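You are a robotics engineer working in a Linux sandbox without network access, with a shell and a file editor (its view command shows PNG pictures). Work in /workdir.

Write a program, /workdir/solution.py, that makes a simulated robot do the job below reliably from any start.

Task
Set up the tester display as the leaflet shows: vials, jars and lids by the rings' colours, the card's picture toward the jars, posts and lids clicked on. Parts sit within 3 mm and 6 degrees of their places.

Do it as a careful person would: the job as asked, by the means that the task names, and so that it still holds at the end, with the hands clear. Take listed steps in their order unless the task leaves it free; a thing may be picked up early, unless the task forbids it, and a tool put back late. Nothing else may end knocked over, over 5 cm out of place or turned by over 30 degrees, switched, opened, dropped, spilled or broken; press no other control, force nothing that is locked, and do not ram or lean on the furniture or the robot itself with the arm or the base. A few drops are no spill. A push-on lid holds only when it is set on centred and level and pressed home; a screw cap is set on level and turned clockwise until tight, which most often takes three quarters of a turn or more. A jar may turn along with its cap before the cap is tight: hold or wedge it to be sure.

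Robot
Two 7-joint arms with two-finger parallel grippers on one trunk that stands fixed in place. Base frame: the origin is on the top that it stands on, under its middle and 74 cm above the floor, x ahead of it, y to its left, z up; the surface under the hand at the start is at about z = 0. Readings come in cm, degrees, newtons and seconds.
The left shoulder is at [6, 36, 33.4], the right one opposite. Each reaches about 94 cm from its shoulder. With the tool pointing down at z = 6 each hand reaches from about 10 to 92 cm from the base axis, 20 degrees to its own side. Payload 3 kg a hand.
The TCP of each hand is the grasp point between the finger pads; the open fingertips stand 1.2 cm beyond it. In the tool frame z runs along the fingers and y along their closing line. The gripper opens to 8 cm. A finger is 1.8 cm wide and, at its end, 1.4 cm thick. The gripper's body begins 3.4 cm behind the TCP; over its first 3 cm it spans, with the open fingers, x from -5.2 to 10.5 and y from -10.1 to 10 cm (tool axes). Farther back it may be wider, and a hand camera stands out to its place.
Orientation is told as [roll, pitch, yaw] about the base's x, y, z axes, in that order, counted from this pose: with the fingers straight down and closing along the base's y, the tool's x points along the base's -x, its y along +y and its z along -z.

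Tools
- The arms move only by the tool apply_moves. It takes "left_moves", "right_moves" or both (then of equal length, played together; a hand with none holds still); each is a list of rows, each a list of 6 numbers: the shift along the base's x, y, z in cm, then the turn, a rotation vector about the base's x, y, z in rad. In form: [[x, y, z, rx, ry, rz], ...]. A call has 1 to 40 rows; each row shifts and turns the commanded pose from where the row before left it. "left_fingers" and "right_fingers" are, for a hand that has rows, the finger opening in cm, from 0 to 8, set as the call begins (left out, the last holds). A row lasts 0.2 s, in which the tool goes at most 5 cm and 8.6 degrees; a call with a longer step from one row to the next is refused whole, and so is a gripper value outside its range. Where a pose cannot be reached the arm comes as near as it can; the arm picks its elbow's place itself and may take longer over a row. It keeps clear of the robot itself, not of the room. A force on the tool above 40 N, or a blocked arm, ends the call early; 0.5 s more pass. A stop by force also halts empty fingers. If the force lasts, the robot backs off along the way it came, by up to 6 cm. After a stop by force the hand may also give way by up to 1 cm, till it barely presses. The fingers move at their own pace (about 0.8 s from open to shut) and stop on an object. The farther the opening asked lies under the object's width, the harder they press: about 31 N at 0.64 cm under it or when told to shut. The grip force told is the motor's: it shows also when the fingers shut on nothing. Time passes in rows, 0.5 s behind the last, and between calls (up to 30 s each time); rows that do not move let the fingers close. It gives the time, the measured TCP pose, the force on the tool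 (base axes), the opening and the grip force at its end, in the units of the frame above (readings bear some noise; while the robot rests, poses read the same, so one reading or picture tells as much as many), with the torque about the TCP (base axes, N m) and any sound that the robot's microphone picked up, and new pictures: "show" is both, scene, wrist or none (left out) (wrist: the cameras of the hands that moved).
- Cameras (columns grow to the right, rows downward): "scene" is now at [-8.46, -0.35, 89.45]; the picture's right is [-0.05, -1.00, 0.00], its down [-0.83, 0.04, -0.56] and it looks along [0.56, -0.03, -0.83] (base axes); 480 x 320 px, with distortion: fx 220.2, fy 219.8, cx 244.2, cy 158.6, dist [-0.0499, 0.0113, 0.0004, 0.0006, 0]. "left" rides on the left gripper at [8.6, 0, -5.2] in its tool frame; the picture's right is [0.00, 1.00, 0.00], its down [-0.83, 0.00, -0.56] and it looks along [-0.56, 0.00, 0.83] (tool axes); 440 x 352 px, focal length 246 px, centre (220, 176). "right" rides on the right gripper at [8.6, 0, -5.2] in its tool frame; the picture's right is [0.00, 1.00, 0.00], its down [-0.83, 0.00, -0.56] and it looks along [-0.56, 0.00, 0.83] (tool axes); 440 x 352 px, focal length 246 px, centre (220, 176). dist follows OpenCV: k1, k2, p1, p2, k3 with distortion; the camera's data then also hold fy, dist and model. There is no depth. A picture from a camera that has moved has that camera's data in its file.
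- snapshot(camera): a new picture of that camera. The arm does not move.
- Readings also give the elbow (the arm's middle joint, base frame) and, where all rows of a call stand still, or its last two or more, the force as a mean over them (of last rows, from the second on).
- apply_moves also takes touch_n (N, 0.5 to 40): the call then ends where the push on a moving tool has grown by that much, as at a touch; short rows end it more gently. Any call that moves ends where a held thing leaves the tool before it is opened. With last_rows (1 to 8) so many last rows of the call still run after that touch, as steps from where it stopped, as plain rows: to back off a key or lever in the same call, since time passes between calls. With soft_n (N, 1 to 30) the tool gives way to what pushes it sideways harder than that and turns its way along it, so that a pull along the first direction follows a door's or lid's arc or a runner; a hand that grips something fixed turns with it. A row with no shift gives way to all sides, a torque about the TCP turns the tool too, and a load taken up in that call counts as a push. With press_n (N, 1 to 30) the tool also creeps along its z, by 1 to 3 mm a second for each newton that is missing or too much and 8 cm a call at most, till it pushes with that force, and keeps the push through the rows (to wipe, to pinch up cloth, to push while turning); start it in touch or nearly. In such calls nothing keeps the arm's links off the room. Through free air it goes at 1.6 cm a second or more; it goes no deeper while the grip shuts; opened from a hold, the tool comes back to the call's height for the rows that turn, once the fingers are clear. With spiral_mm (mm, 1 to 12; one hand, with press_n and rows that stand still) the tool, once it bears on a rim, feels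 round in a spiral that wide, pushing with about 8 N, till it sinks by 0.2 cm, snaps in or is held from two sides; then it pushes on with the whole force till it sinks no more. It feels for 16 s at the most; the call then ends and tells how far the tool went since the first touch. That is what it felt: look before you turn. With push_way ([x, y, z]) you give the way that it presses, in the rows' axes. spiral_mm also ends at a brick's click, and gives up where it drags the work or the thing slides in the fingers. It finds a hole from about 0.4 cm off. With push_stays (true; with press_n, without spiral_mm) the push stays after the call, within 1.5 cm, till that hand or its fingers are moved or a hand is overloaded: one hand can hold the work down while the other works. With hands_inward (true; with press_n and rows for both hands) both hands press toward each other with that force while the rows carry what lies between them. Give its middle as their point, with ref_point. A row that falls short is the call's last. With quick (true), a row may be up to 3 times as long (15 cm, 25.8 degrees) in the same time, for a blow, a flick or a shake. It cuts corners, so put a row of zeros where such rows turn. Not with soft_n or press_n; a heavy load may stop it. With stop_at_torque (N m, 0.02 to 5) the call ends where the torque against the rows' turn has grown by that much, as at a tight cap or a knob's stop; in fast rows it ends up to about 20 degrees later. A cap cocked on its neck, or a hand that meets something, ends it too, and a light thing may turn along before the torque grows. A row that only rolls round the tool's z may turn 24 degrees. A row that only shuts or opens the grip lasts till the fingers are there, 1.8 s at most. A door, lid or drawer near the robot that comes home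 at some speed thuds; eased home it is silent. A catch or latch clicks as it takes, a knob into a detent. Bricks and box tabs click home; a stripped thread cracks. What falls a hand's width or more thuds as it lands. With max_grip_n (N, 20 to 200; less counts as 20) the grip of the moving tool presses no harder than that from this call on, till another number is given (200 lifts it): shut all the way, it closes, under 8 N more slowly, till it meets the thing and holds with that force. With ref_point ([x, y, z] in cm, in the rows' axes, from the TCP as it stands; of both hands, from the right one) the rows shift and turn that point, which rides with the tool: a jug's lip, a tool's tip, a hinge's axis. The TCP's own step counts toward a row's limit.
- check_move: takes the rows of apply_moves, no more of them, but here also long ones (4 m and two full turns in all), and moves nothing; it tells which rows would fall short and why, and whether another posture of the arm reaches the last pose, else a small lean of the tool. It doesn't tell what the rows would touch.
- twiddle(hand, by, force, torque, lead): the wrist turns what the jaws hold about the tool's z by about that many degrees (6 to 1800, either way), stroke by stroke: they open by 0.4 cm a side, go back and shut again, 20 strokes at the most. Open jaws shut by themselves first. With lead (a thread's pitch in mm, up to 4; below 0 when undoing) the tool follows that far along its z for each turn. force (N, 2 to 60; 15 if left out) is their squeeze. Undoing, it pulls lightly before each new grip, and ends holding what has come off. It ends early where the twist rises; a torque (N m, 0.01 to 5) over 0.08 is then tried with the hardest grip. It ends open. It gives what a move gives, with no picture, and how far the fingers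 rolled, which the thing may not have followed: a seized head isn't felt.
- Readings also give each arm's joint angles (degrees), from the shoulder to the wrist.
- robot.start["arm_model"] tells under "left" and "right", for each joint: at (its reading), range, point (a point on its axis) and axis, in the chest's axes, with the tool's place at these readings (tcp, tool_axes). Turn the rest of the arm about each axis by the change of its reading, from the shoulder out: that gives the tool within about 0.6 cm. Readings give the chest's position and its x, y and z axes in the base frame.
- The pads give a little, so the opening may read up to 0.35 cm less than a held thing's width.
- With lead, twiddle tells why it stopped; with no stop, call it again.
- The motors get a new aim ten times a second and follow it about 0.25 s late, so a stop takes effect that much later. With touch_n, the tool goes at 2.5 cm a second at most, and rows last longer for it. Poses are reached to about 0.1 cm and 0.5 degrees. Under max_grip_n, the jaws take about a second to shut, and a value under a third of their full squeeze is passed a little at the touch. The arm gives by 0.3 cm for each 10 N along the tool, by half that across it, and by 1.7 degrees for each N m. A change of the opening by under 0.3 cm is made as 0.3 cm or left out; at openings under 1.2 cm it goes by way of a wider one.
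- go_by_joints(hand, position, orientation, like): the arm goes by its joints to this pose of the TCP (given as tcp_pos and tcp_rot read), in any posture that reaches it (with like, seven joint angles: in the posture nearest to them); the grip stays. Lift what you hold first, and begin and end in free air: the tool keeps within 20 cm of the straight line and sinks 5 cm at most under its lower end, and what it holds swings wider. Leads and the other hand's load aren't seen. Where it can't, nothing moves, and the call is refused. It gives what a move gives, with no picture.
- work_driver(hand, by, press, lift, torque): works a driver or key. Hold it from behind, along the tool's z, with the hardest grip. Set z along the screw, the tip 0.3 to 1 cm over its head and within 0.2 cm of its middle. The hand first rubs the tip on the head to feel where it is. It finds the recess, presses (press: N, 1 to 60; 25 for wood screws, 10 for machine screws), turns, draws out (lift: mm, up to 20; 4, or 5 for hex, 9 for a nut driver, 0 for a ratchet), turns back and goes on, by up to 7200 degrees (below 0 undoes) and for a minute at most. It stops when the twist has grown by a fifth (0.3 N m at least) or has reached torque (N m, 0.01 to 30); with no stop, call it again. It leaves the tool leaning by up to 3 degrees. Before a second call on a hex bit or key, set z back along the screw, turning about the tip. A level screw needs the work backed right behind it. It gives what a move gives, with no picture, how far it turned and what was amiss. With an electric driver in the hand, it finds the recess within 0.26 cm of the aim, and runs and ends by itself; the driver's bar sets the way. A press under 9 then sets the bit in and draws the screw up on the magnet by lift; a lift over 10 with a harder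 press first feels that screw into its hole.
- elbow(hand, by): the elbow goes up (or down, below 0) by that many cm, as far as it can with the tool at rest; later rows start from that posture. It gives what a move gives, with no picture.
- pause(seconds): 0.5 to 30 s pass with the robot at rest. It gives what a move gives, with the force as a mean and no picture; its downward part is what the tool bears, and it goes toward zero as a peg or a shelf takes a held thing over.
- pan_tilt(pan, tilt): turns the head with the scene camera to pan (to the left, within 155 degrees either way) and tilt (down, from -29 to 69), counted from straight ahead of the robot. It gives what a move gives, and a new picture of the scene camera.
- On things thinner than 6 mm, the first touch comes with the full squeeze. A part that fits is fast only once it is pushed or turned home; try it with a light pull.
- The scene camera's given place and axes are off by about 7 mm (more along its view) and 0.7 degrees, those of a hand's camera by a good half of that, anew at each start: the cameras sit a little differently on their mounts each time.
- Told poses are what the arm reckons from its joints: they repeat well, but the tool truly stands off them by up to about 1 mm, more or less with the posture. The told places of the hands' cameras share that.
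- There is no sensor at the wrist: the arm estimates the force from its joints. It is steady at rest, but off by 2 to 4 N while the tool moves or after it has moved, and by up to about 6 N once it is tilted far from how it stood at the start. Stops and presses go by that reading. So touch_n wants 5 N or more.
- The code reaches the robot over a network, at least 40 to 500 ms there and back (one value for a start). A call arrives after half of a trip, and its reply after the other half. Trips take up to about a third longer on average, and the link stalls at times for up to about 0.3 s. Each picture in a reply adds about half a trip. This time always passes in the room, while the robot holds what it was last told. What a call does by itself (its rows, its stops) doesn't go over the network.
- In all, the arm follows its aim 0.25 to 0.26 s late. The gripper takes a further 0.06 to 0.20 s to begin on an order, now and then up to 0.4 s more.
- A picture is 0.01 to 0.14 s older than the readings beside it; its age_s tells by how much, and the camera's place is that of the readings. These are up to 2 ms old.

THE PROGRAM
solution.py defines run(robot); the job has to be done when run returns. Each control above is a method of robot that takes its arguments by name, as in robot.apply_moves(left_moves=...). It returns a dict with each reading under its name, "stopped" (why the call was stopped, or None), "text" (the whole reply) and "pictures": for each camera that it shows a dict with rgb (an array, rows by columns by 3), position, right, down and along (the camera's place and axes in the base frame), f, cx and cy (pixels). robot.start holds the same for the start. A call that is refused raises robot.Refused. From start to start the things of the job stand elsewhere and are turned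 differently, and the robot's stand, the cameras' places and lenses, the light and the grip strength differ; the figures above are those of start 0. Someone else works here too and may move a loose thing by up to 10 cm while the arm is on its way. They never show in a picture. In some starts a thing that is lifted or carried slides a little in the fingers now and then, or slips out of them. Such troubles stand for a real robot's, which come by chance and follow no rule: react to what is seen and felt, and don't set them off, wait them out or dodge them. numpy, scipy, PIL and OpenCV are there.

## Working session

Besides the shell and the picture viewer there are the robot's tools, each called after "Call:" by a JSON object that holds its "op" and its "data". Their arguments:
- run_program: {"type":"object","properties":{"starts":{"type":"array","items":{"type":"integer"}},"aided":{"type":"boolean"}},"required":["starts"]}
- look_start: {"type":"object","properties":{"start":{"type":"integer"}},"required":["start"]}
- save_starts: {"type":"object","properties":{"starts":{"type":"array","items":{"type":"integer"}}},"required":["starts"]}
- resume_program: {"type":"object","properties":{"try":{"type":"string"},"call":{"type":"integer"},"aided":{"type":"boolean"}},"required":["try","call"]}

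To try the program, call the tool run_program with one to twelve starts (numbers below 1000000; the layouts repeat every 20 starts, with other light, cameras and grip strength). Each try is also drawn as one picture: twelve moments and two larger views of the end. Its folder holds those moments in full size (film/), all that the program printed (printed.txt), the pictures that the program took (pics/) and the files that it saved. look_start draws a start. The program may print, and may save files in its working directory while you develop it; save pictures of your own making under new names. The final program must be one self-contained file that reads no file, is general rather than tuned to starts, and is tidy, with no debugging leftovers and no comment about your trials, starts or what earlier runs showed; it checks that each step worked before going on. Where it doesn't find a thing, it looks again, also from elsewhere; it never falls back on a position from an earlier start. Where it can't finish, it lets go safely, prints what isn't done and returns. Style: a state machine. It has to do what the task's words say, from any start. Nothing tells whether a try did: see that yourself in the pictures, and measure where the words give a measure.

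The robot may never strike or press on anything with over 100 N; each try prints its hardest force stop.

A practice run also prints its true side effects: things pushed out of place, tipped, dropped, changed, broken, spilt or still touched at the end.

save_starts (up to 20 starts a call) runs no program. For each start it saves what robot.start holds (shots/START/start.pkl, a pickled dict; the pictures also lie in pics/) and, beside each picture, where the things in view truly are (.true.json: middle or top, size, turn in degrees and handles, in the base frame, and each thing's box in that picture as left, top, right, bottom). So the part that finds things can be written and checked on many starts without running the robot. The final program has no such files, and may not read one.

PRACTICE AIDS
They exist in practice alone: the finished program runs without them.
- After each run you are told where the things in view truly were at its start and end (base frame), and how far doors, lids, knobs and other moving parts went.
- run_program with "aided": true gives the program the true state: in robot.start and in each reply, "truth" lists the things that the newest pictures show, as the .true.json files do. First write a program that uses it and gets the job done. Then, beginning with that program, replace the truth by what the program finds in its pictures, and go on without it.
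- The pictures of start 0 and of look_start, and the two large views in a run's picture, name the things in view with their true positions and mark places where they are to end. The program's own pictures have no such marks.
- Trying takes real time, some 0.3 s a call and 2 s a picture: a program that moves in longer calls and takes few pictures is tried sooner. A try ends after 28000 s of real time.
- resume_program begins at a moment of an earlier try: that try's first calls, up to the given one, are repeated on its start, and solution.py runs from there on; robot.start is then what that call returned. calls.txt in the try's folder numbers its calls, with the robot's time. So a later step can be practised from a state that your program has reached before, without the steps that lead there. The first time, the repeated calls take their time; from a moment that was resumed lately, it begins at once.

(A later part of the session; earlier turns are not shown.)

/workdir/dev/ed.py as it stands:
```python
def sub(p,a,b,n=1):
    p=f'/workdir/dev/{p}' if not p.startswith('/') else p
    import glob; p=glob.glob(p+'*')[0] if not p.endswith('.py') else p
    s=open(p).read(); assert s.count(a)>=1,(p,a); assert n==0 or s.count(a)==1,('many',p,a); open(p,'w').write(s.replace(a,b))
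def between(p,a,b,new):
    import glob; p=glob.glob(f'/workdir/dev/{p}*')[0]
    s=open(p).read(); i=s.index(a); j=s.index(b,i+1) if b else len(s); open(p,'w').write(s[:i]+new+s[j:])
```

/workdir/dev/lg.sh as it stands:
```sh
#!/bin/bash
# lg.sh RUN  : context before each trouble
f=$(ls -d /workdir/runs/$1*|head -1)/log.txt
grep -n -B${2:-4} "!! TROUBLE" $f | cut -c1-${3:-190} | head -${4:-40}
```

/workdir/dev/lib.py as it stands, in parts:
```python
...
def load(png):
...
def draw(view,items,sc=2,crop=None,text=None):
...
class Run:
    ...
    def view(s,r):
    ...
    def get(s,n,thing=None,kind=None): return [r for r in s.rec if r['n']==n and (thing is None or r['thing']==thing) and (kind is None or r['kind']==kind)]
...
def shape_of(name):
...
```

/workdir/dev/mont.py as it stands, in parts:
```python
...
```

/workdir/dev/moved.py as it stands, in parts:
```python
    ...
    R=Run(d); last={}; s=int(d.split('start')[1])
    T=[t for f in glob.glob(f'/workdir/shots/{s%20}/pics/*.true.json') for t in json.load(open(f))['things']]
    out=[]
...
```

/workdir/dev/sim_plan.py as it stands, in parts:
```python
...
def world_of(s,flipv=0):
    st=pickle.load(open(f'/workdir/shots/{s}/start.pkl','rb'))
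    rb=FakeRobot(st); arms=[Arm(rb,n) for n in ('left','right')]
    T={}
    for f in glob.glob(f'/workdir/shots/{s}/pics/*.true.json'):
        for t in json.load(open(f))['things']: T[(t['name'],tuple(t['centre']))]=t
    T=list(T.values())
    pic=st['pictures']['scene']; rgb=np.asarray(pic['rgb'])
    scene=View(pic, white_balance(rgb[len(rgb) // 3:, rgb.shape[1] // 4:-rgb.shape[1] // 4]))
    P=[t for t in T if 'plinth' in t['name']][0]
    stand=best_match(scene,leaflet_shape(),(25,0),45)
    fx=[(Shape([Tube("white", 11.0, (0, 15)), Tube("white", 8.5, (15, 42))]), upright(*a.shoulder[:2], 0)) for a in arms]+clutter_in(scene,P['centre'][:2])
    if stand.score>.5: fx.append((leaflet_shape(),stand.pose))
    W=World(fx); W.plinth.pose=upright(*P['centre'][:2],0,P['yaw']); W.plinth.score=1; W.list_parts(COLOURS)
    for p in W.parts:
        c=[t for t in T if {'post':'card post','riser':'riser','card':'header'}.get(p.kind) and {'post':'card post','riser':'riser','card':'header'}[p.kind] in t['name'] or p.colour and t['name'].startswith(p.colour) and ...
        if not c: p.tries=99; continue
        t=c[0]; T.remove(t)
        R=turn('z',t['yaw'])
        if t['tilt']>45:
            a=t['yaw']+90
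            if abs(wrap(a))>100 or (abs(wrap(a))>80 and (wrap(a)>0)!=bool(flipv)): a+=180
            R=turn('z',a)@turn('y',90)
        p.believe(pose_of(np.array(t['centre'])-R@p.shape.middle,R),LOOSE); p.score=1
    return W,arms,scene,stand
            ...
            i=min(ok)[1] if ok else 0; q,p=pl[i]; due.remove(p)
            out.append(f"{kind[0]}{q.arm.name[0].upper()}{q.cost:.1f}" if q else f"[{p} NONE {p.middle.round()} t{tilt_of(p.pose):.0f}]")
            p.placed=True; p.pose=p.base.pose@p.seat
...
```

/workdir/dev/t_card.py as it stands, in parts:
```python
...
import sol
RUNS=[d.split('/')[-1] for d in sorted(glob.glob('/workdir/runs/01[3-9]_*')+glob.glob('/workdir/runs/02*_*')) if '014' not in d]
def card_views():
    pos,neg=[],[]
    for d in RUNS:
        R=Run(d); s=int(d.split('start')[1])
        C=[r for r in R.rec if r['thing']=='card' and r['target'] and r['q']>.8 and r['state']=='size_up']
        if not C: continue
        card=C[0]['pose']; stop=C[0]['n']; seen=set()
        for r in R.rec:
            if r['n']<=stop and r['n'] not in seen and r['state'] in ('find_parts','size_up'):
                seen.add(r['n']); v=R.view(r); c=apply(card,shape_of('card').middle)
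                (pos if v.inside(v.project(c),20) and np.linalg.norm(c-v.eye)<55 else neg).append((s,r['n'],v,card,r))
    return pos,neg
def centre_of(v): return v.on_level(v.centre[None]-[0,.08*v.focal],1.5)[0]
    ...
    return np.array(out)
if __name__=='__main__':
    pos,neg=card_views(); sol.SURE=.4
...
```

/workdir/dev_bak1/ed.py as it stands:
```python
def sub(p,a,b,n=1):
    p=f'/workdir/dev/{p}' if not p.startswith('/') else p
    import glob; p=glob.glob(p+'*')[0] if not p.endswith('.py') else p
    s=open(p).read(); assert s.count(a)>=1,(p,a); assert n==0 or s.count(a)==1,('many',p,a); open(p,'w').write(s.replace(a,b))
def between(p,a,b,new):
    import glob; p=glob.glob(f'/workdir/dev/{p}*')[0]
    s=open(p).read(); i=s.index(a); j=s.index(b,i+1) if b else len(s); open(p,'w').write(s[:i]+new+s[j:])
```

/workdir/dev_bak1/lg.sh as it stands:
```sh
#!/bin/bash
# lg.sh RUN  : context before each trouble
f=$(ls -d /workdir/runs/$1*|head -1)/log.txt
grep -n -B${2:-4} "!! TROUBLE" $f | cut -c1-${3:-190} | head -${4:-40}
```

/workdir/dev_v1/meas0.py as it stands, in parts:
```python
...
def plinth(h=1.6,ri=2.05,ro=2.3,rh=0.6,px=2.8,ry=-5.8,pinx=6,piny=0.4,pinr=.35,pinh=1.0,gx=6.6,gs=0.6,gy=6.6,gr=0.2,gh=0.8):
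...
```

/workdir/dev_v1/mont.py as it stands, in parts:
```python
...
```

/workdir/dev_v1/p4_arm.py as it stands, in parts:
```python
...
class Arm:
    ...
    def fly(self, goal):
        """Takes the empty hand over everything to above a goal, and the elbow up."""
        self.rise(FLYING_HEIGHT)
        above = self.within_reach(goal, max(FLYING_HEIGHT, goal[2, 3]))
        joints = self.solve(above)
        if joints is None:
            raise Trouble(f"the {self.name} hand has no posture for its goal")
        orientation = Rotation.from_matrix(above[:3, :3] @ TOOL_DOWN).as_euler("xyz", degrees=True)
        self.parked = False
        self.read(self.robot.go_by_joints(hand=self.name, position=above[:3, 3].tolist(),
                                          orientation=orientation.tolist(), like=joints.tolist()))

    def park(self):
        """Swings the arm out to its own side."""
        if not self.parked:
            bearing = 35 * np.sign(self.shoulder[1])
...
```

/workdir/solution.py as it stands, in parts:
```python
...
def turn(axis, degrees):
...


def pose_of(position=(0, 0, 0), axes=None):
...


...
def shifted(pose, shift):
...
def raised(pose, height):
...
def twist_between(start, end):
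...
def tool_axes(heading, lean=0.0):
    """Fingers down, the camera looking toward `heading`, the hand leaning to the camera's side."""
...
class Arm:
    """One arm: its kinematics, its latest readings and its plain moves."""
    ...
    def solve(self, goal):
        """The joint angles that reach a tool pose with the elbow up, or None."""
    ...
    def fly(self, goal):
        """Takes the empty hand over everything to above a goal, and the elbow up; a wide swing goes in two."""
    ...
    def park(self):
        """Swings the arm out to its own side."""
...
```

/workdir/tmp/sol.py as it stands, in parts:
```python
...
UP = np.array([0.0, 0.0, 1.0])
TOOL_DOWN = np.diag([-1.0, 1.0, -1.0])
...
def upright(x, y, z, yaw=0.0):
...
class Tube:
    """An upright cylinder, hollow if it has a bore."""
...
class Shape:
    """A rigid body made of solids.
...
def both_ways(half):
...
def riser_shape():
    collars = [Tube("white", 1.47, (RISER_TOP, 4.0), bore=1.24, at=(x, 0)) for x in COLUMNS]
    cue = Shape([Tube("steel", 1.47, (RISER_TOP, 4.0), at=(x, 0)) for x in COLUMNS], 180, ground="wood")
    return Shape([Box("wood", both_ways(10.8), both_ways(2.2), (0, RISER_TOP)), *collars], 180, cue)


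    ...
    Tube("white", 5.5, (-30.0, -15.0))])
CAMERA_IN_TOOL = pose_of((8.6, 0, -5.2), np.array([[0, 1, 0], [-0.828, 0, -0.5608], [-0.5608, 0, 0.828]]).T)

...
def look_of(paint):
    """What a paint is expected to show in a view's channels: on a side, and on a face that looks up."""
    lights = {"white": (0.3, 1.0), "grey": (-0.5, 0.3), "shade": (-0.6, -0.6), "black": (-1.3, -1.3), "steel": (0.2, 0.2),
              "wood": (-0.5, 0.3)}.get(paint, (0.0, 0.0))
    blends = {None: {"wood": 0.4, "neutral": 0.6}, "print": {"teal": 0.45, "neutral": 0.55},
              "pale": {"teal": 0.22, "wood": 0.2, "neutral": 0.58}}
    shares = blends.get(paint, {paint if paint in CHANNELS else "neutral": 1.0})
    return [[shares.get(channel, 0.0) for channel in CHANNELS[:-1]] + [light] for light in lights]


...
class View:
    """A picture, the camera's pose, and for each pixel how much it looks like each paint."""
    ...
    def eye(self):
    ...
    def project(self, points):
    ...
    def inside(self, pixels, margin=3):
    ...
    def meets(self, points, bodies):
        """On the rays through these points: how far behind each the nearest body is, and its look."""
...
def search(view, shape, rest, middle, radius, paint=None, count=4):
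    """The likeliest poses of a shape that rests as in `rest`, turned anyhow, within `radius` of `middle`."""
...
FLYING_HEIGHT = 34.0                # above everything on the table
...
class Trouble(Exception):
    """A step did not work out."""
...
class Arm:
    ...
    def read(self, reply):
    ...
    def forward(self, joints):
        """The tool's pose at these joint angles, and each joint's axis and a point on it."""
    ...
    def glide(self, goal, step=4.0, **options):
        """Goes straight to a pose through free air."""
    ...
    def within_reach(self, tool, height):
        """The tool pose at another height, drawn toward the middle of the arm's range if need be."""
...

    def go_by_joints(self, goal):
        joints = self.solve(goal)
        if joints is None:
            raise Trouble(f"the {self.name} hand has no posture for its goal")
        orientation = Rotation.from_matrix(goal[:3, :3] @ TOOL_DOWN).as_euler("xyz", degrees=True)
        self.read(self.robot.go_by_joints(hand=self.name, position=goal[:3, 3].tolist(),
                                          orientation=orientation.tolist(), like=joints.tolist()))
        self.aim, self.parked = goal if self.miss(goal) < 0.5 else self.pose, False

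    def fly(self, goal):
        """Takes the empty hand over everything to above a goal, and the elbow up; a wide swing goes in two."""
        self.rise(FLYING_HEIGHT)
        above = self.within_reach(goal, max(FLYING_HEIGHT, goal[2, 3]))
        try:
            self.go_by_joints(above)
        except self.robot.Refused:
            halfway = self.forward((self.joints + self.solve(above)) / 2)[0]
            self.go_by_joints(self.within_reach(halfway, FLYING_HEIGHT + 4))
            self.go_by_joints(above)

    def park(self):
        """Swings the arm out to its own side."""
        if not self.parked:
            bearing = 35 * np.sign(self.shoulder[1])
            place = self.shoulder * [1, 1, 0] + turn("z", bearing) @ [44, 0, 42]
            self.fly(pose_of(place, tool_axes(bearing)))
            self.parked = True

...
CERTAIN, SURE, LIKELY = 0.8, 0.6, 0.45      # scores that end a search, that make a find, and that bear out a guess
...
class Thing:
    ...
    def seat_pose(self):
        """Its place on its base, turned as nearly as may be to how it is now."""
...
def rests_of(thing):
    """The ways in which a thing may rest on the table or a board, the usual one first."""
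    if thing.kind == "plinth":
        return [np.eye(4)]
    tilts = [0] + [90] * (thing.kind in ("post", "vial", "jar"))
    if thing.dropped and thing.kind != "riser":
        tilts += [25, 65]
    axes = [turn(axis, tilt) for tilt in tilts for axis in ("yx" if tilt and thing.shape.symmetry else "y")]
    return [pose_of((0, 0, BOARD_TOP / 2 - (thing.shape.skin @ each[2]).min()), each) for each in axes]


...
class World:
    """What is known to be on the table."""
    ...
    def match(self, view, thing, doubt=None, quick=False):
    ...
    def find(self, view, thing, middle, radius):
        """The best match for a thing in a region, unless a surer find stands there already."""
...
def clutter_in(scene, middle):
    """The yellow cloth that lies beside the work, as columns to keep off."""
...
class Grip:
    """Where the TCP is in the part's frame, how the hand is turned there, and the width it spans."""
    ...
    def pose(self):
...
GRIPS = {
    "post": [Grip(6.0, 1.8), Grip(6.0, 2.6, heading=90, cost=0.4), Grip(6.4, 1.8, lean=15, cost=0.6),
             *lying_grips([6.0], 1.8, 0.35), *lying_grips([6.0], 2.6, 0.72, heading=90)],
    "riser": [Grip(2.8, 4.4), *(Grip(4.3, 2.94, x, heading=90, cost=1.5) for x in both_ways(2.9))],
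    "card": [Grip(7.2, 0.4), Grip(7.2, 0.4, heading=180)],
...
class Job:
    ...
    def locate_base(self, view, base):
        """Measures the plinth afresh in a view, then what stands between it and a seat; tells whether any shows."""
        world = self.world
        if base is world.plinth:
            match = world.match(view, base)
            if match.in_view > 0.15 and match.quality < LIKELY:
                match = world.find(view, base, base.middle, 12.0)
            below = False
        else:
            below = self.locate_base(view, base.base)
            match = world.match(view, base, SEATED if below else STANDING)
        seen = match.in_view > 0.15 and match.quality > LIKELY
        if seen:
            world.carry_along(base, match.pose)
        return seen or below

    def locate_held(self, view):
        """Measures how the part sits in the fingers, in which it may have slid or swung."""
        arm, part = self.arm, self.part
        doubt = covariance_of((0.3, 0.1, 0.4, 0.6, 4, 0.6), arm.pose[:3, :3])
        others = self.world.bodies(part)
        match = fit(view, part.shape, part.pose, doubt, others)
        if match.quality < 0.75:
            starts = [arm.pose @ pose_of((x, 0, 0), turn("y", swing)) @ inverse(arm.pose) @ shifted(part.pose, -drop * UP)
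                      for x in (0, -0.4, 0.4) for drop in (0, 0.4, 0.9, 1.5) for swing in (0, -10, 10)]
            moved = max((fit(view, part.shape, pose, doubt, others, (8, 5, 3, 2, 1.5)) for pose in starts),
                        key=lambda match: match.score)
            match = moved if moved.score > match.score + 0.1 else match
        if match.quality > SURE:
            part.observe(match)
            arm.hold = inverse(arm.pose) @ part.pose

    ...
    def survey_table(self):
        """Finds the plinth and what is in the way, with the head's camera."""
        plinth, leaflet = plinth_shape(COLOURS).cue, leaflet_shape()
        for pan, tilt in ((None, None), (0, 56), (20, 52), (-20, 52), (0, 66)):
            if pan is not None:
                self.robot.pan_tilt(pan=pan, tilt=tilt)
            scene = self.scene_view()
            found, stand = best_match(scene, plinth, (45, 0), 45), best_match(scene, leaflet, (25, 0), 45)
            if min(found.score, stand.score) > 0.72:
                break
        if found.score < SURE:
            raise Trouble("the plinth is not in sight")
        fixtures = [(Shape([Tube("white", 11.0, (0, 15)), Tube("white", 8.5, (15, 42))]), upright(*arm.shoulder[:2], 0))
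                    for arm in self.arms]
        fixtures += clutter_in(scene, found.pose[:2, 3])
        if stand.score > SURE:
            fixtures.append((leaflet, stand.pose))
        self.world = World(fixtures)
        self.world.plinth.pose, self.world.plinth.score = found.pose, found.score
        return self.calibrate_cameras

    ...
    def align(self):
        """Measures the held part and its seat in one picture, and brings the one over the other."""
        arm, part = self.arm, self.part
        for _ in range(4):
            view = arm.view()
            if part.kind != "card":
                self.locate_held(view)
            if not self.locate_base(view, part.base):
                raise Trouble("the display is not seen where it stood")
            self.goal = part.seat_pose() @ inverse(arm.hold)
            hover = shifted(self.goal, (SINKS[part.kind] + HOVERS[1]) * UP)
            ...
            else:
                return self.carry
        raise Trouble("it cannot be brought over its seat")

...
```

View /workdir/tmp/a.png

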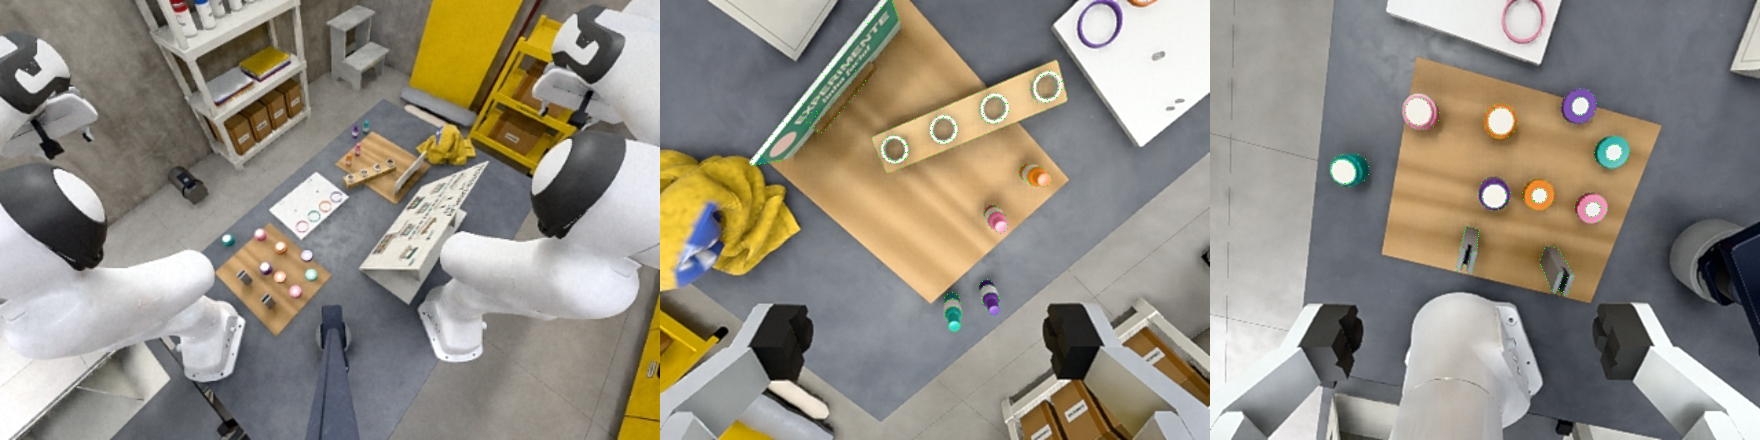

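```bash
cd /workdir/dev; ls /workdir/runs/017_start38/*.pkl | head -5; cat > /workdir/tmp/exp.py <<'EOF'

def run(robot):
    import time
    L, R = arms = [Arm(robot, n) for n in ('left', 'right')]
    def chk(arm, poses):
        ps = [arm.pose] + poses
        return robot.check_move(**{f'{arm.name}_moves': [twist_between(a, b).tolist() for a, b in zip(ps, ps[1:])]})
    L.park()
    R.fly(pose_of((30, 12, 34), tool_axes(136, 0)))
    t = time.time()
    r = chk(R, [pose_of((11, 18.7, 20), tool_axes(136, 15)), pose_of((11, 18.7, 7), tool_axes(136, 15))]); print(r, time.time() - t)
    r = chk(R, [pose_of((18.7, 26.5, 20), tool_axes(136, 15)), pose_of((18.7, 26.5, 7), tool_axes(136, 15))]); print(r)
    r = chk(R, [pose_of((35, 20, 20), tool_axes(136, 15))]); print(r)
EOF
cat p[0-9]_*.py /workdir/tmp/exp.py > ../solution.py
```

```text
/workdir/runs/017_start38/err.pkl
/workdir/runs/017_start38/rec.pkl
/workdir/runs/017_start38/state_0037.pkl
/workdir/runs/017_start38/state_0045.pkl
/workdir/runs/017_start38/state_0046.pkl
```

Call:
{"op": "resume_program", "data": {"try": "017_start38", "call": 1}}

```text
start 38: the program ran to its end; ended at 10 s after 6 calls; force stops 0; side effects: none; picture: runs/018_start38/film.png
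truly, at the start (base frame, cm): display plinth middle [47.1, 5.9, 1.3], turned -48.0 degrees; display riser middle [58.6, -18.2, 2.6], turned 111.0 degrees; header card middle [55.7, -32.7, 4.8], turned 135.0 degrees; pink serum vial middle [70.0, -14.6, 3.8], turned 102.0 degrees; pink cream jar middle [34.8, 23.2, 2.2], turned 122.0 degrees; teal serum vial middle [83.1, -19.6, 3.2], turned 59.0 degrees; teal cream jar middle [33.8, 34.6, 1.6], turned -66.0 degrees; orange serum vial middle [64.8, -10.3, 3.8], turned 155.0 degrees; orange cream jar middle [29.3, 15.9, 2.2], turned 135.0 degrees; purple serum vial middle [81.0, -14.7, 3.2], turned 34.0 degrees; purple cream jar middle [22.4, 20.7, 2.2], turned 40.0 degrees; card post middle [11.0, 18.7, 4.6], turned 135.0 degrees; card post middle [18.7, 26.5, 4.6], turned 135.0 degrees; pink jar lid middle [14.4, 11.1, 1.3], turned 135.0 degrees; teal jar lid middle [19.4, 6.0, 1.3], turned 135.0 degrees; orange jar lid middle [19.3, 16.1, 1.3], turned 135.0 degrees
truly, at the end (base frame, cm): display plinth middle [47.1, 5.9, 1.3], turned -48.0 degrees; header card middle [55.7, -32.7, 4.8], turned 135.0 degrees; pink cream jar middle [34.8, 23.2, 2.2], turned 122.0 degrees; teal cream jar middle [33.8, 34.6, 1.6], turned -66.0 degrees; orange cream jar middle [29.3, 15.9, 2.2], turned 135.0 degrees; purple cream jar middle [22.4, 20.7, 2.2], turned 40.0 degrees; card post middle [11.0, 18.7, 4.6], turned 135.0 degrees; card post middle [18.7, 26.5, 4.6], turned 135.0 degrees; pink jar lid middle [14.4, 11.1, 1.3], turned 135.0 degrees; teal jar lid middle [19.4, 6.0, 1.3], turned 135.0 degrees; orange jar lid middle [19.3, 16.1, 1.3], turned 135.0 degrees; purple jar lid middle [26.2, 7.2, 1.3], turned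 27.0 degrees; jar board middle [20.9, 18.7, 0.3], turned 135.0 degrees
{'stopped': None, 'text': 'every row is in reach', 'every row is in reach': '', 'pictures': {}} 0.25316476821899414
{'stopped': None, 'text': 'every row is in reach', 'every row is in reach': '', 'pictures': {}}
{'stopped': None, 'text': 'every row is in reach', 'every row is in reach': '', 'pictures': {}}
```

```bash
cd /workdir/dev; cat > /workdir/tmp/exp.py <<'EOF'

def run(robot):
    L, R = arms = [Arm(robot, n) for n in ('left', 'right')]
    def chk(arm, poses):
        ps = [arm.pose] + poses
        return robot.check_move(**{f'{arm.name}_moves': [twist_between(a, b).tolist() for a, b in zip(ps, ps[1:])]})['text']
    L.park()
    home = pose_of((32, 8, 34), tool_axes(136, 0))
    R.fly(home); shown = 0
    for bearing in (35, 80):
        L.fly(pose_of(L.shoulder * [1, 1, 0] + turn("z", bearing) @ [44, 0, 42], tool_axes(bearing)))
        for xy in ((11, 18.7), (18.7, 26.5), (14.4, 11.1)):
            for h, lean in ((136, 15), (136, 0), (46, 0), (-44, 0), (-44, 15), (-134, 0)):
                out = []
                for z in (34, 26, 18, 7):
                    g = pose_of((*xy, z), tool_axes(h, lean))
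                    t = chk(R, [raised(shifted(g, [10, -8, 0]), z), g])
                    out.append(int(t.startswith('every')))
                    if not out[-1] and shown < 3: shown += 1; print(t)
                print(bearing, xy, h, lean, out, R.solve(g) is not None)
EOF
cat p[0-9]_*.py /workdir/tmp/exp.py > ../solution.py
```

```text
(no output)
```

Call:
{"op": "resume_program", "data": {"try": "017_start38", "call": 1}}

```text
start 38: the program ran to its end; ended at 62 s after 149 calls; force stops 0; side effects: none; picture: runs/019_start38/film.png
truly, at the start (base frame, cm): display plinth middle [47.1, 5.9, 1.3], turned -48.0 degrees; display riser middle [58.6, -18.2, 2.6], turned 111.0 degrees; header card middle [55.7, -32.7, 4.8], turned 135.0 degrees; pink serum vial middle [70.0, -14.6, 3.8], turned 102.0 degrees; pink cream jar middle [34.8, 23.2, 2.2], turned 122.0 degrees; teal serum vial middle [83.1, -19.6, 3.2], turned 59.0 degrees; teal cream jar middle [33.8, 34.6, 1.6], turned -66.0 degrees; orange serum vial middle [64.8, -10.3, 3.8], turned 155.0 degrees; orange cream jar middle [29.3, 15.9, 2.2], turned 135.0 degrees; purple serum vial middle [81.0, -14.7, 3.2], turned 34.0 degrees; purple cream jar middle [22.4, 20.7, 2.2], turned 40.0 degrees; card post middle [11.0, 18.7, 4.6], turned 135.0 degrees; card post middle [18.7, 26.5, 4.6], turned 135.0 degrees; pink jar lid middle [14.4, 11.1, 1.3], turned 135.0 degrees; teal jar lid middle [19.4, 6.0, 1.3], turned 135.0 degrees; orange jar lid middle [19.3, 16.1, 1.3], turned 135.0 degrees
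truly, at the end (base frame, cm): display plinth middle [47.1, 5.9, 1.3], turned -48.0 degrees; header card middle [55.7, -32.7, 4.8], turned 135.0 degrees; pink cream jar middle [34.8, 23.2, 2.2], turned 122.0 degrees; teal serum vial middle [83.1, -19.6, 3.2], turned 59.0 degrees; teal cream jar middle [33.8, 34.6, 1.6], turned -66.0 degrees; orange cream jar middle [29.3, 15.9, 2.2], turned 135.0 degrees; purple serum vial middle [81.0, -14.7, 3.2], turned 34.0 degrees; purple cream jar middle [22.4, 20.7, 2.2], turned 40.0 degrees; card post middle [11.0, 18.7, 4.6], turned 135.0 degrees; card post middle [18.7, 26.5, 4.6], turned 135.0 degrees; pink jar lid middle [14.4, 11.1, 1.3], turned 135.0 degrees; teal jar lid middle [19.4, 6.0, 1.3], turned 135.0 degrees; orange jar lid middle [19.3, 16.1, 1.3], turned 135.0 degrees; purple jar lid middle [26.2, 7.2, 1.3], turned 27.0 degrees; jar board middle [20.9, 18.7, 0.3], turned 135.0 degrees
right hand would fall short: row 2 (row 2: the arm would meet the other arm; short by 0.5 cm and 0.0 degrees; no clear posture reaches the last pose from here; it does with the tool turned by [10.0, -10.0, -4.0] degrees about the base axes)
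35 (11, 18.7) 136 15 [1, 0, 1, 1] True
right hand would fall short: row 2 (row 2: the arm would meet the other arm; short by 1.9 cm and 0.0 degrees; no clear posture reaches the last pose from here)
right hand would fall short: row 2 (row 2: the arm would meet the other arm; short by 2.8 cm and 0.0 degrees; no clear posture reaches the last pose from here; it does with the tool turned by [21.0, 22.0, 0.0] degrees about the base axes)
35 (11, 18.7) 136 0 [0, 0, 0, 0] True
35 (11, 18.7) 46 0 [0, 0, 0, 0] True
35 (11, 18.7) -44 0 [0, 0, 0, 0] False
35 (11, 18.7) -44 15 [0, 0, 0, 0] False
35 (11, 18.7) -134 0 [0, 0, 0, 0] True
35 (18.7, 26.5) 136 15 [0, 0, 1, 1] True
35 (18.7, 26.5) 136 0 [0, 0, 0, 0] True
35 (18.7, 26.5) 46 0 [0, 0, 0, 0] True
35 (18.7, 26.5) -44 0 [0, 0, 0, 0] False
35 (18.7, 26.5) -44 15 [0, 0, 0, 0] False
35 (18.7, 26.5) -134 0 [0, 0, 0, 0] True
35 (14.4, 11.1) 136 15 [1, 1, 1, 1] True
35 (14.4, 11.1) 136 0 [1, 1, 1, 1] True
35 (14.4, 11.1) 46 0 [1, 1, 1, 1] True
35 (14.4, 11.1) -44 0 [1, 1, 0, 1] False
35 (14.4, 11.1) -44 15 [1, 0, 0, 1] False
35 (14.4, 11.1) -134 0 [1, 1, 1, 1] True
80 (11, 18.7) 136 15 [1, 1, 1, 1] True
80 (11, 18.7) 136 0 [1, 0, 1, 1] True
80 (11, 18.7) 46 0 [0, 1, 1, 0] True
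80 (11, 18.7) -44 0 [0, 0, 1, 0] False
80 (11, 18.7) -44 15 [0, 0, 0, 0] False
80 (11, 18.7) -134 0 [0, 1, 1, 0] True
80 (18.7, 26.5) 136 15 [0, 0, 1, 1] True
80 (18.7, 26.5) 136 0 [0, 0, 0, 0] True
80 (18.7, 26.5) 46 0 [0, 0, 0, 0] True
80 (18.7, 26.5) -44 0 [0, 0, 0, 0] False
80 (18.7, 26.5) -44 15 [0, 0, 0, 0] False
80 (18.7, 26.5) -134 0 [0, 0, 0, 0] True
80 (14.4, 11.1) 136 15 [1, 1, 1, 1] True
80 (14.4, 11.1) 136 0 [1, 1, 1, 1] True
80 (14.4, 11.1) 46 0 [1, 1, 1, 1] True
80 (14.4, 11.1) -44 0 [1, 1, 0, 1] False
80 (14.4, 11.1) -44 15 [1, 0, 0, 1] False
80 (14.4, 11.1) -134 0 [1, 1, 1, 1] True
```

```bash
cd /workdir/dev; cat > d8.py <<'EOF'
from lib import *
R=Run('017_start38'); ims=[]
p=load(R.pics[9]); v=View(p,np.ones(3)); print(v.pose.round(2))
def gridon(v,sc):
    im=draw(v,[],sc)
    for x in range(-20,31,10):
        for y in range(-40,41,10):
            u=(v.project(np.array([x,y,0.]))+.5)*sc
            if v.inside(u/sc): cv2.circle(im,tuple(u.astype(int)),2,(0,0,255),-1); cv2.putText(im,f'{x},{y}',tuple(u.astype(int)+3),0,.35,(0,255,255),1)
    return im
ims.append(gridon(v,2.2)[264:,200:860]); r=R.get(15)[0]; ims.append(gridon(R.view(r),1.25))
cv2.imwrite('/workdir/tmp/a.png',np.hstack(ims))
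EOF
python3 d8.py
```

```text
[[-0.07 -0.87  0.49 -9.03]
 [-1.    0.06 -0.03 -0.46]
 [ 0.   -0.49 -0.87 88.86]
 [ 0.    0.    0.    1.  ]]
```

View /workdir/tmp/a.png

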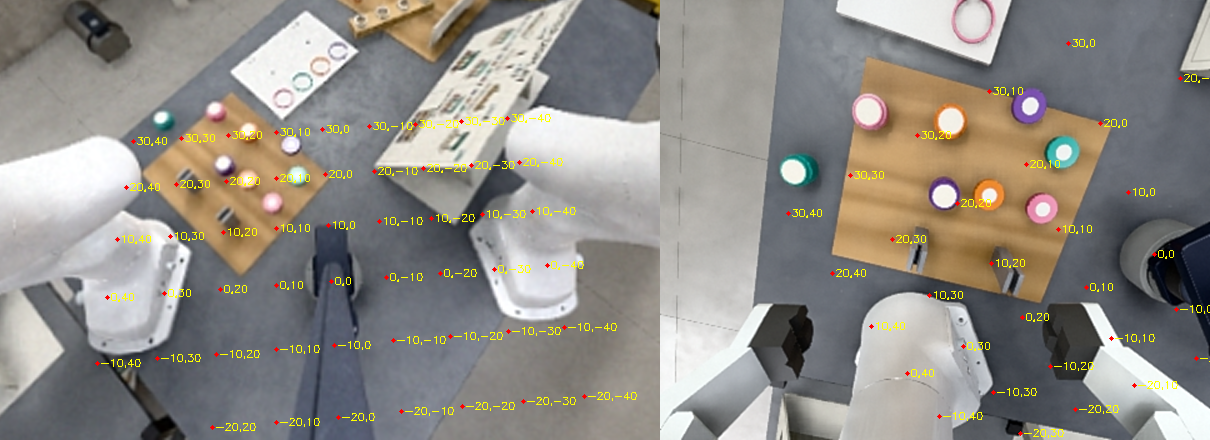

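```bash
cd /workdir/dev; ./lg.sh 017_start20 6 330 9; echo; grep "match .* plinth" /workdir/runs/017_start20/log.txt | awk '{print $(NF-9),$(NF-8),$(NF-7),$(NF-6),$(NF-5),$(NF-4)}' | sed -n '1~3p' | tr '\n' ';'; echo; ./lg.sh 017_start13 7 200 40
```

```text
353-[181   372s r 393]     apply r 6  [68.2, -21.89, 19.89] [0.2, 37.4, 6.6] F [1.6, -0.3, -4.5] g 2.08 J [10, 53, 3, 55, 1, 109, 6] ez 45.71  
354-[182   380s r 400]     apply r 40  [60.22, -9.97, 19.89] [0.1, -25.1, -99.4] F [0.6, 2.4, -2.0] g 2.08 J [-2, 33, 40, 98, -39, 79, -209] ez 56.29  
355-[183   382s r 402]     apply r 19  [59.47, -8.97, 19.88] [0.3, -30.6, -78.6] F [0.4, 0.4, -1.6] g 2.08 J [-25, 73, 89, 101, -88, 113, -209] ez 42.3  
356-[183   382s r 402]       TEXT .2, 112.7, -208.7] | right_elbow: [37.0, -41.21, 42.3] | right hand out of reach, approached as far as the arm can: row 4 (row 4: joint 7 at its end (1 is at the shoulder); short by 0.2 cm and 5.0 degrees) | right joints allow a turn about the tool's z of: [330.0, 0.0] | chest position: [0.01, -
357-[184   383s r 402]     apply r 16  [59.32, -8.96, 19.8] [0.2, -30.5, -78.0] F [1.2, 1.0, -1.4] g 2.08 J [-25, 72, 88, 101, -87, 112, -209] ez 42.81  
358-[184   383s r 402]       TEXT , -87.3, 111.5, -209.0] | right_elbow: [36.79, -41.18, 42.81] | right hand out of reach, approached as far as the arm can: row 1 (row 1: joint 7 at its end (1 is at the shoulder); short by 0.3 cm and 6.0 degrees) | right joints allow a turn about the tool's z of: [330.0, 0.0] | chest position: [
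359:[184   383s r 402] !! TROUBLE carry orange vial the right hand does not reach its goal

plinth q0.99 v0.74 (55.17,-2.17,0.00) y-70.0 t0.3;q0.99 v0.39 (54.95,-2.07,0.01) y-69.6 t0.3 d;plinth q0.98 v0.49 (54.94,-1.93,0.02) y-69.5 t0.1;plinth q0.99 v0.68 (54.92,-2.00,-0.04) y-69.6 t0.2;plinth q1.00 v0.12 (54.84,-1.92,-0.06) y-69.4 t0.1;plinth q1.00 v0.06 (54.84,-1.84,-0.09) y-69.4 t0.1;q0.98 v0.35 (54.94,-1.88,0.03) y-69.5 t0.1 d;q0.97 v0.33 (54.95,-1.86,0.02) y-69.5 t0.1 d;q0.97 v0.56 (54.91,-1.91,0.09) y-69.3 t0.1 d;q0.91 v0.56 (54.89,-1.95,0.02) y-69.4 t0.4 d;plinth q0.92 v0.28 (54.91,-1.92,0.06) y-69.5 t0.3;plinth q0.91 v0.54 (54.91,-1.99,-0.00) y-69.7 t0.1;plinth q0.91 v0.39 (54.85,-1.91,0.10) y-69.5 t0.2;q0.94 v0.34 (54.94,-1.94,0.05) y-69.6 t0.3 d;plinth q0.97 v0.35 (54.93,-1.85,0.06) y-69.5 t0.1;plinth q0.98 v0.41 (54.90,-1.94,0.06) y-69.5 t0.3;q0.98 v0.42 (54.94,-1.87,0.04) y-69.5 t0.2 d;
495-[251   504s r 518]   match 58 purple jar q0.96 v1.00 (51.97,27.70,0.56) y-0.3 t0.6 d [-0.14 -0.02 -0.06]
496-[251   504s r 518] == grasp purple jar 
497-[252   506s r 519]     apply l 6 {'touch_n': 9} [52.11, 27.68, 3.0] [0.0, -8.1, -164.3] F [0.7, 0.4, 0.6] g 5.0 J [8, 25, 2, 136, 6, 26, -160] ez 58.49  
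498-[253   508s r 520]     apply l 1 {'left_fingers': 0.0} [52.1, 27.69, 2.98] [0.0, -8.1, -164.3] F [0.8, 0.3, 0.7] g 3.68 J [8, 25, 2, 136, 6, 26, -160] ez 58.49  
499-[254   509s r 522]     apply l 4  [52.11, 27.68, 5.94] [0.0, -8.1, -164.3] F [2.3, 0.1, -3.6] g 3.68 J [7, 20, 2, 138, 5, 30, -160] ez 60.09  
500-[254   509s r 522] == carry purple jar 
501-[255   511s r 524]     apply l 5  [52.14, 27.74, 17.64] [0.0, -8.1, -164.3] F [2.1, -0.1, -0.3] g 0.0 J [6, 4, 3, 138, 4, 46, -158] ez 64.3 STOP stopped in row 5 (left hand): the held thing left t
502:[255   511s r 524] !! TROUBLE carry purple jar the left hand was stopped: stopped in row 5 (left hand): the held thing left the tool; the commanded pose is now the measured one
--
575-[292   606s r 604]   match 66 pink jar q0.94 v1.00 (58.90,20.46,0.50) y0.4 t0.8 d [-0.24 -0.05 -0.18]
576-[292   606s r 605]   plan pink jar (59.11,20.49,0.68) y0.4 t0.5 ('right', (2.35, 3.74, 0.0, 0.0, 0.0, 0.0, 0.4), 150, 105, np.float64(2.61)) 0.8s
577-[293   609s r 607]     apply r 6 {'right_fingers': 5.04} [59.12, 20.45, 5.96] [-0.2, 0.2, 150.4] F [0.2, -0.8, -1.4] g 5.0 J [47, 63, 0, 60, 0, 57, -104] ez 40.51  
578-[294   609s r 608]     pic 67 right
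579-[294   609s r 608]   match 67 pink jar q0.01 v1.00 (58.98,20.17,0.70) y0.3 t0.5 d [-0.13 -0.32  0.03]
580-[294   609s r 609]   find 67 pink jar q0.74 v0.68 (58.26,26.39,2.03) y112.4 t84.3
581-[294   609s r 609]   plan pink jar (58.26,26.39,2.03) y28.9 t84.3 None 0.6s
582:[294   609s r 609] !! TROUBLE approach pink jar no grip is free and in reach
--
601-[303   638s r 634]     pic 69 left
602-[303   638s r 634]   match 69 pink jar q0.94 v1.00 (57.48,27.55,0.55) y-2.2 t0.6 d [-0.24  0.1   0.06]
603-[303   638s r 634] == grasp pink jar 
604-[304   639s r 635]     apply l 1  [57.62, 27.58, 5.87] [-0.2, -8.1, -149.6] F [1.4, 0.2, 0.5] g 5.08 J [6, 26, 2, 127, 8, 33, -148] ez 58.11  
605-[305   641s r 636]     apply l 6 {'touch_n': 9} [57.6, 27.57, 3.02] [-0.2, -8.1, -149.6] F [1.4, 1.3, -0.6] g 5.08 J [6, 30, 2, 126, 8, 30, -148] ez 56.5  
606-[306   642s r 637]     apply l 1 {'left_fingers': 0.0} [57.6, 27.57, 3.04] [-0.2, -8.1, -149.6] F [1.5, 1.1, -0.6] g 3.66 J [6, 30, 2, 126, 8, 30, -148] ez 56.5  
607-[307   644s r 638]     apply l 4  [57.57, 27.57, 6.04] [-0.2, -8.1, -149.6] F [0.2, 0.5, -2.6] g 0.0 J [6, 26, 2, 127, 7, 33, -147] ez 58.19 STOP stopped in row 4 (left hand): the held thing left 
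608:[307   644s r 638] !! TROUBLE grasp pink jar the left hand was stopped: stopped in row 4 (left hand): the held thing left the tool; the commanded pose is now the measured one
```

```bash
cd /workdir/dev; python3 - <<'EOF'
from ed import *
sub('p2','''cue = Shape([Tube("steel", 1.47''','''cue = Shape([Tube("collar", 1.47''')
sub('p3','''              "pale": {"teal": 0.22, "wood": 0.2, "neutral": 0.58}}''','''              "pale": {"teal": 0.22, "wood": 0.2, "neutral": 0.58}, "collar": {"neutral": 1.0, "coloured": -1.0}}''')
sub('p5','''    tilts = [0] + [90] * (thing.kind in ("post", "vial", "jar"))
''','''    tilts = [0]
    if thing.kind == "vial" or (thing.kind in ("post", "jar") and thing.tries):
        tilts += [90]
''')
sub('p4','''        """Takes the empty hand over everything to above a goal, and the elbow up; a wide swing goes in two."""''','''        """Takes the empty hand over everything to above a goal, and the elbow up; a refused swing goes in two."""''')
sub('p4','''            self.go_by_joints(self.within_reach(halfway, FLYING_HEIGHT + 4))
            self.go_by_joints(above)
''','''            self.go_by_joints(self.within_reach(halfway, FLYING_HEIGHT + 4))
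            self.glide(above)
''')
sub('p4','''        above = self.within_reach(goal, max(FLYING_HEIGHT, goal[2, 3]))
        try:''','''        above = self.within_reach(goal, max(FLYING_HEIGHT, goal[2, 3]))
        if self.solve(above) is None:
            raise Trouble(f"the {self.name} hand has no posture for its goal")
        try:''')
sub('p4','''        joints = self.solve(goal)
        if joints is None:
            raise Trouble(f"the {self.name} hand has no posture for its goal")
        orientation = Rotation.from_matrix(goal[:3, :3] @ TOOL_DOWN).as_euler("xyz", degrees=True)
        self.read(self.robot.go_by_joints(hand=self.name, position=goal[:3, 3].tolist(),
                                          orientation=orientation.tolist(), like=joints.tolist()))''','''        orientation = Rotation.from_matrix(goal[:3, :3] @ TOOL_DOWN).as_euler("xyz", degrees=True)
        self.read(self.robot.go_by_joints(hand=self.name, position=goal[:3, 3].tolist(),
                                          orientation=orientation.tolist(), like=joints.tolist()))''')
sub('p4','def go_by_joints(self, goal):','def go_by_joints(self, goal, joints):')
between('p4','''        if self.solve(above) is None:
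            raise Trouble(f"the {self.name} hand has no posture''','''    def park(''','''        joints = self.solve(above)
        if joints is None:
            raise Trouble(f"the {self.name} hand has no posture for its goal")
        try:
            self.go_by_joints(above, joints)
        except self.robot.Refused:
            halfway = (self.joints + joints) / 2
            self.go_by_joints(self.within_reach(self.forward(halfway)[0], FLYING_HEIGHT + 4), halfway)
            self.glide(above)

''')
sub('p7','''        fixtures = [(Shape([Tube("white", 11.0, (0, 15)), Tube("white", 8.5, (15, 42))]), upright(*arm.shoulder[:2], 0))
                    for arm in self.arms]
        fixtures += clutter_in(scene, found.pose[:2, 3])''','''        fixtures = [(SHOULDER, upright(*arm.shoulder[:2], 0)) for arm in self.arms] + [(NECK, np.eye(4))]
        fixtures += clutter_in(scene, found.pose[:2, 3])''')
sub('p2','''CAMERA_IN_TOOL =''','''SHOULDER = Shape([Tube("white", 9.5, (0, 10.0)), Tube("white", 12.0, (10.0, 55.0))])      # with room to turn
NECK = Shape([Tube("black", 9.0, (0, 70.0), at=(-3.0, 0))])
CAMERA_IN_TOOL =''')
sub('p6','''    "post": [Grip(6.0, 1.8), Grip(6.0, 2.6, heading=90, cost=0.4), Grip(6.4, 1.8, lean=15, cost=0.6),
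''','''    "post": [Grip(6.0, 1.8), Grip(6.0, 2.6, heading=90, cost=0.4), Grip(6.4, 1.8, lean=15, cost=0.6),
             *(Grip(6.2, 1.8, lean=lean, cost=0.8) for lean in both_ways(30)),
''')
sub('p7','''        seen = match.in_view > 0.15 and match.quality > LIKELY
''','''        seen = match.in_view > 0.08 and match.quality > LIKELY and np.trace(match.covariance[:2, :2]) < 0.4 ** 2
''')
between('p7','''        arm, part = self.arm, self.part
        for _ in range(4):''','''            self.goal = part.seat_pose()''','''        arm, part, located = self.arm, self.part, False
        for _ in range(6):
            view = arm.view()
            if part.kind != "card":
                self.locate_held(view)
            located |= self.locate_base(view, part.base)
            if not located:
                arm.glide(shifted(arm.aim, 4.0 * UP))
                continue
''')
sub('p7','''        """Measures the held part and its seat in one picture, and brings the one over the other."""''','''        """Measures the held part and its seat in one picture, if need be from higher up, and lines them up."""''')
sub('p7','''        raise Trouble("it cannot be brought over its seat")''','''        raise Trouble("it cannot be brought over its seat" if located else "the display is not seen where it stood")''')
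sub('sim_plan.py','''fx=[(Shape([Tube("white", 11.0, (0, 15)), Tube("white", 8.5, (15, 42))]), upright(*a.shoulder[:2], 0)) for a in arms]+''','''fx=[(SHOULDER, upright(*a.shoulder[:2], 0)) for a in arms]+[(NECK,np.eye(4))]+''')
sub('sim_plan.py','''out.append(f"{kind[0]}{q.arm.name[0].upper()}{q.cost:.1f}" if q''','''out.append(f"{kind[0]}{q.arm.name[0].upper()}{q.cost:.1f}"+(f"/{q.grip.lean}" if abs(q.grip.lean)>20 else '') if q''')
EOF
cat > t_riser2.py <<'EOF'
from t_card import *
def riser_views():
    pos,neg=[],[]
    for d in RUNS:
        R=Run(d) if os.path.exists(f'/workdir/runs/{d}/rec.pkl') else None
        if not R: continue
        s=int(d.split('start')[1])
        T=[t for f in glob.glob(f'/workdir/shots/{s%20}/pics/*.true.json') for t in json.load(open(f))['things'] if 'riser' in t['name']][0]
        stop=min([r['n'] for r in R.rec if r['thing']=='riser' and r['kind']=='held']+[r['n'] for r in R.rec if r['thing']=='card' and r['target']]+[40]); seen=set()
        for r in R.rec:
            if r['n']<stop and r['n'] not in seen and r['state'] in ('find_parts','size_up'):
                seen.add(r['n']); v=R.view(r); c=np.array(T['centre']); ends=c+np.outer([-9,9],turn('z',T['yaw'])[:,0])
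                if v.inside(v.project(ends),10).all() and np.linalg.norm(c-centre_of(v))<25 and (v.meets(ends,v.blockers)[0]>0).all(): pos.append((s,r['n'],v,c,r))
    return pos
if __name__=='__main__':
    V=riser_views(); bad=0
    for s,n,v,c,r in V:
        W=World([]); th=Thing('riser',riser_shape()); W.parts=[th]; W.plinth.pose=upright(200,0,0)
        m=W.find(v,th,centre_of(v),27); d=np.linalg.norm(m.pose[:2,3]-c[:2])
        if m.score<.8 or d>1: bad+=1; print(s,n,r['state'],f'{m.score:.2f} d{d:.1f}')
    print(bad,len(V))
EOF
sed -i "s/if '014' not in d\]/if '014' not in d and os.path.exists(d+'\/rec.pkl')]/" t_card.py
python3 t_riser2.py & python3 sim_plan.py 18 4 15; wait
```

```text
18 st0.98 pR2.0/30 [post NONE [11. 19.  5.] t0] rR0.9 cR1.3 vR0.9 vR1.0 vR1.2 vR1.3 jR2.3 jR2.3 jR2.4 jR2.5 lR1.9 lR2.1 lR2.3 24s
4 st0.95 pR1.1 pL1.4 rR1.0 cL1.4 vR2.7/-70 vR1.0 vL2.1 vR2.3/-38 jL2.2 jL2.3 jL2.4 jL2.4 lL1.9 lR2.1 lL2.4 33s
10 12 find_parts 0.00 d55.9
11 28 find_parts 0.00 d54.3
4 12 find_parts 0.68 d5.7
4 24 find_parts 0.00 d58.9
5 23 size_up 0.00 d67.3
9 24 size_up 0.74 d0.3
9 28 find_parts 0.73 d0.2
9 30 find_parts 0.77 d0.3
9 37 find_parts 0.76 d0.3
9 39 find_parts 0.73 d0.3
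22 12 find_parts 0.61 d5.8
24 12 find_parts 0.68 d5.5
37 12 find_parts 0.65 d5.6
37 15 find_parts 0.00 d49.8
15 12 find_parts 0.69 d5.9
20 27 size_up 0.67 d5.8
16 76
15 st0.93 pL1.5/-30 pL2.9/43 rR2.2 cL1.6 vR1.1 vR1.1 vL1.4 vR1.6 jL2.2 jL2.2 jL2.3 jL2.5 lR2.1 lL2.4 lR2.6 25s
```

```bash
cd /workdir/dev; python3 - <<'EOF'
from ed import *
sub('p2','''Tube("white", 12.0, (10.0, 55.0))''','''Tube("white", 12.0, (10.0, 43.0))''')
sub('p2','''NECK = Shape([Tube("black", 9.0, (0, 70.0), at=(-3.0, 0))])''','''NECK = Shape([Tube("black", 6.5, (0, 28.0)), Tube("black", 5.0, (28.0, 70.0), at=(-5.0, 0))])''')
EOF
cat > d9.py <<'EOF'
from t_riser2 import *
V=riser_views(); ims=[]
for s,n,v,c,r in V:
    if (s,n) in ((4,12),(10,12),(15,12),(37,15)):
        P=search(v,shape_of('riser'),upright(0,0,.3),centre_of(v),27,count=8); print(s,n,c,[ps(p)[:-5] for p in P])
        ch=v.channels; im=np.stack([ch[...,6],ch[...,4],ch[...,5]],-1)*255
        ims.append(np.vstack([draw(v,[(shape_of('riser').cue,P[0])],1),im.astype(np.uint8)]))
cv2.imwrite('/workdir/tmp/a.png',np.hstack(ims))
EOF
python3 d9.py & python3 sim_plan.py 18 15; wait
```

```text
10 12 [ 46.  -31.7   2.6] ['(45.49,-44.83,0.30) y0.0', '(41.38,-44.83,0.30) y0.0', '(34.17,-36.60,0.30) y110.0', '(44.46,-36.60,0.30) y75.0', '(37.26,-47.92,0.30) y100.0', '(45.49,-31.45,0.30) y85.0', '(39.32,-46.89,0.30) y115.0', '(36.23,-41.74,0.30) y95.0']
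4 12 [ 48.9 -32.8   2.6] ['(48.45,-38.29,0.30) y85.0', '(45.37,-50.64,0.30) y0.0', '(45.37,-43.44,0.30) y65.0', '(49.48,-50.64,0.30) y0.0', '(48.45,-32.11,0.30) y80.0', '(38.16,-48.58,0.30) y135.0', '(36.10,-41.38,0.30) y95.0', '(62.86,-38.29,0.30) y90.0']
37 15 [ 46.5 -17.8   2.6] ['(36.05,-30.00,0.30) y90.0', '(61.78,-30.00,0.30) y90.0', '(59.72,-25.89,0.30) y175.0', '(44.28,-39.27,0.30) y0.0', '(38.11,-37.21,0.30) y130.0', '(61.78,-24.86,0.30) y90.0', '(39.14,-39.27,0.30) y0.0', '(50.46,-22.80,0.30) y130.0']
15 12 [ 65.4 -24.8   2.4] ['(49.79,-8.73,0.30) y0.0', '(46.70,-8.73,0.30) y175.0', '(35.38,-26.23,0.30) y120.0', '(65.23,-19.03,0.30) y95.0', '(68.31,-21.09,0.30) y15.0', '(48.76,-34.47,0.30) y0.0', '(66.26,-20.06,0.30) y25.0', '(54.93,-8.73,0.30) y0.0']Traceback (most recent call last):
  File "/workdir/dev/sim_plan.py", line 32, in <module>
    W,arms,scene,stand=world_of(s); out=[]; t0=time.time()
                       ~~~~~~~~^^^
  File "/workdir/dev/sim_plan.py", line 7, in world_of
    rb=FakeRobot(st); arms=[Arm(rb,n) for n in ('left','right')]
                            ^^^
NameError: name 'Arm' is not defined
```

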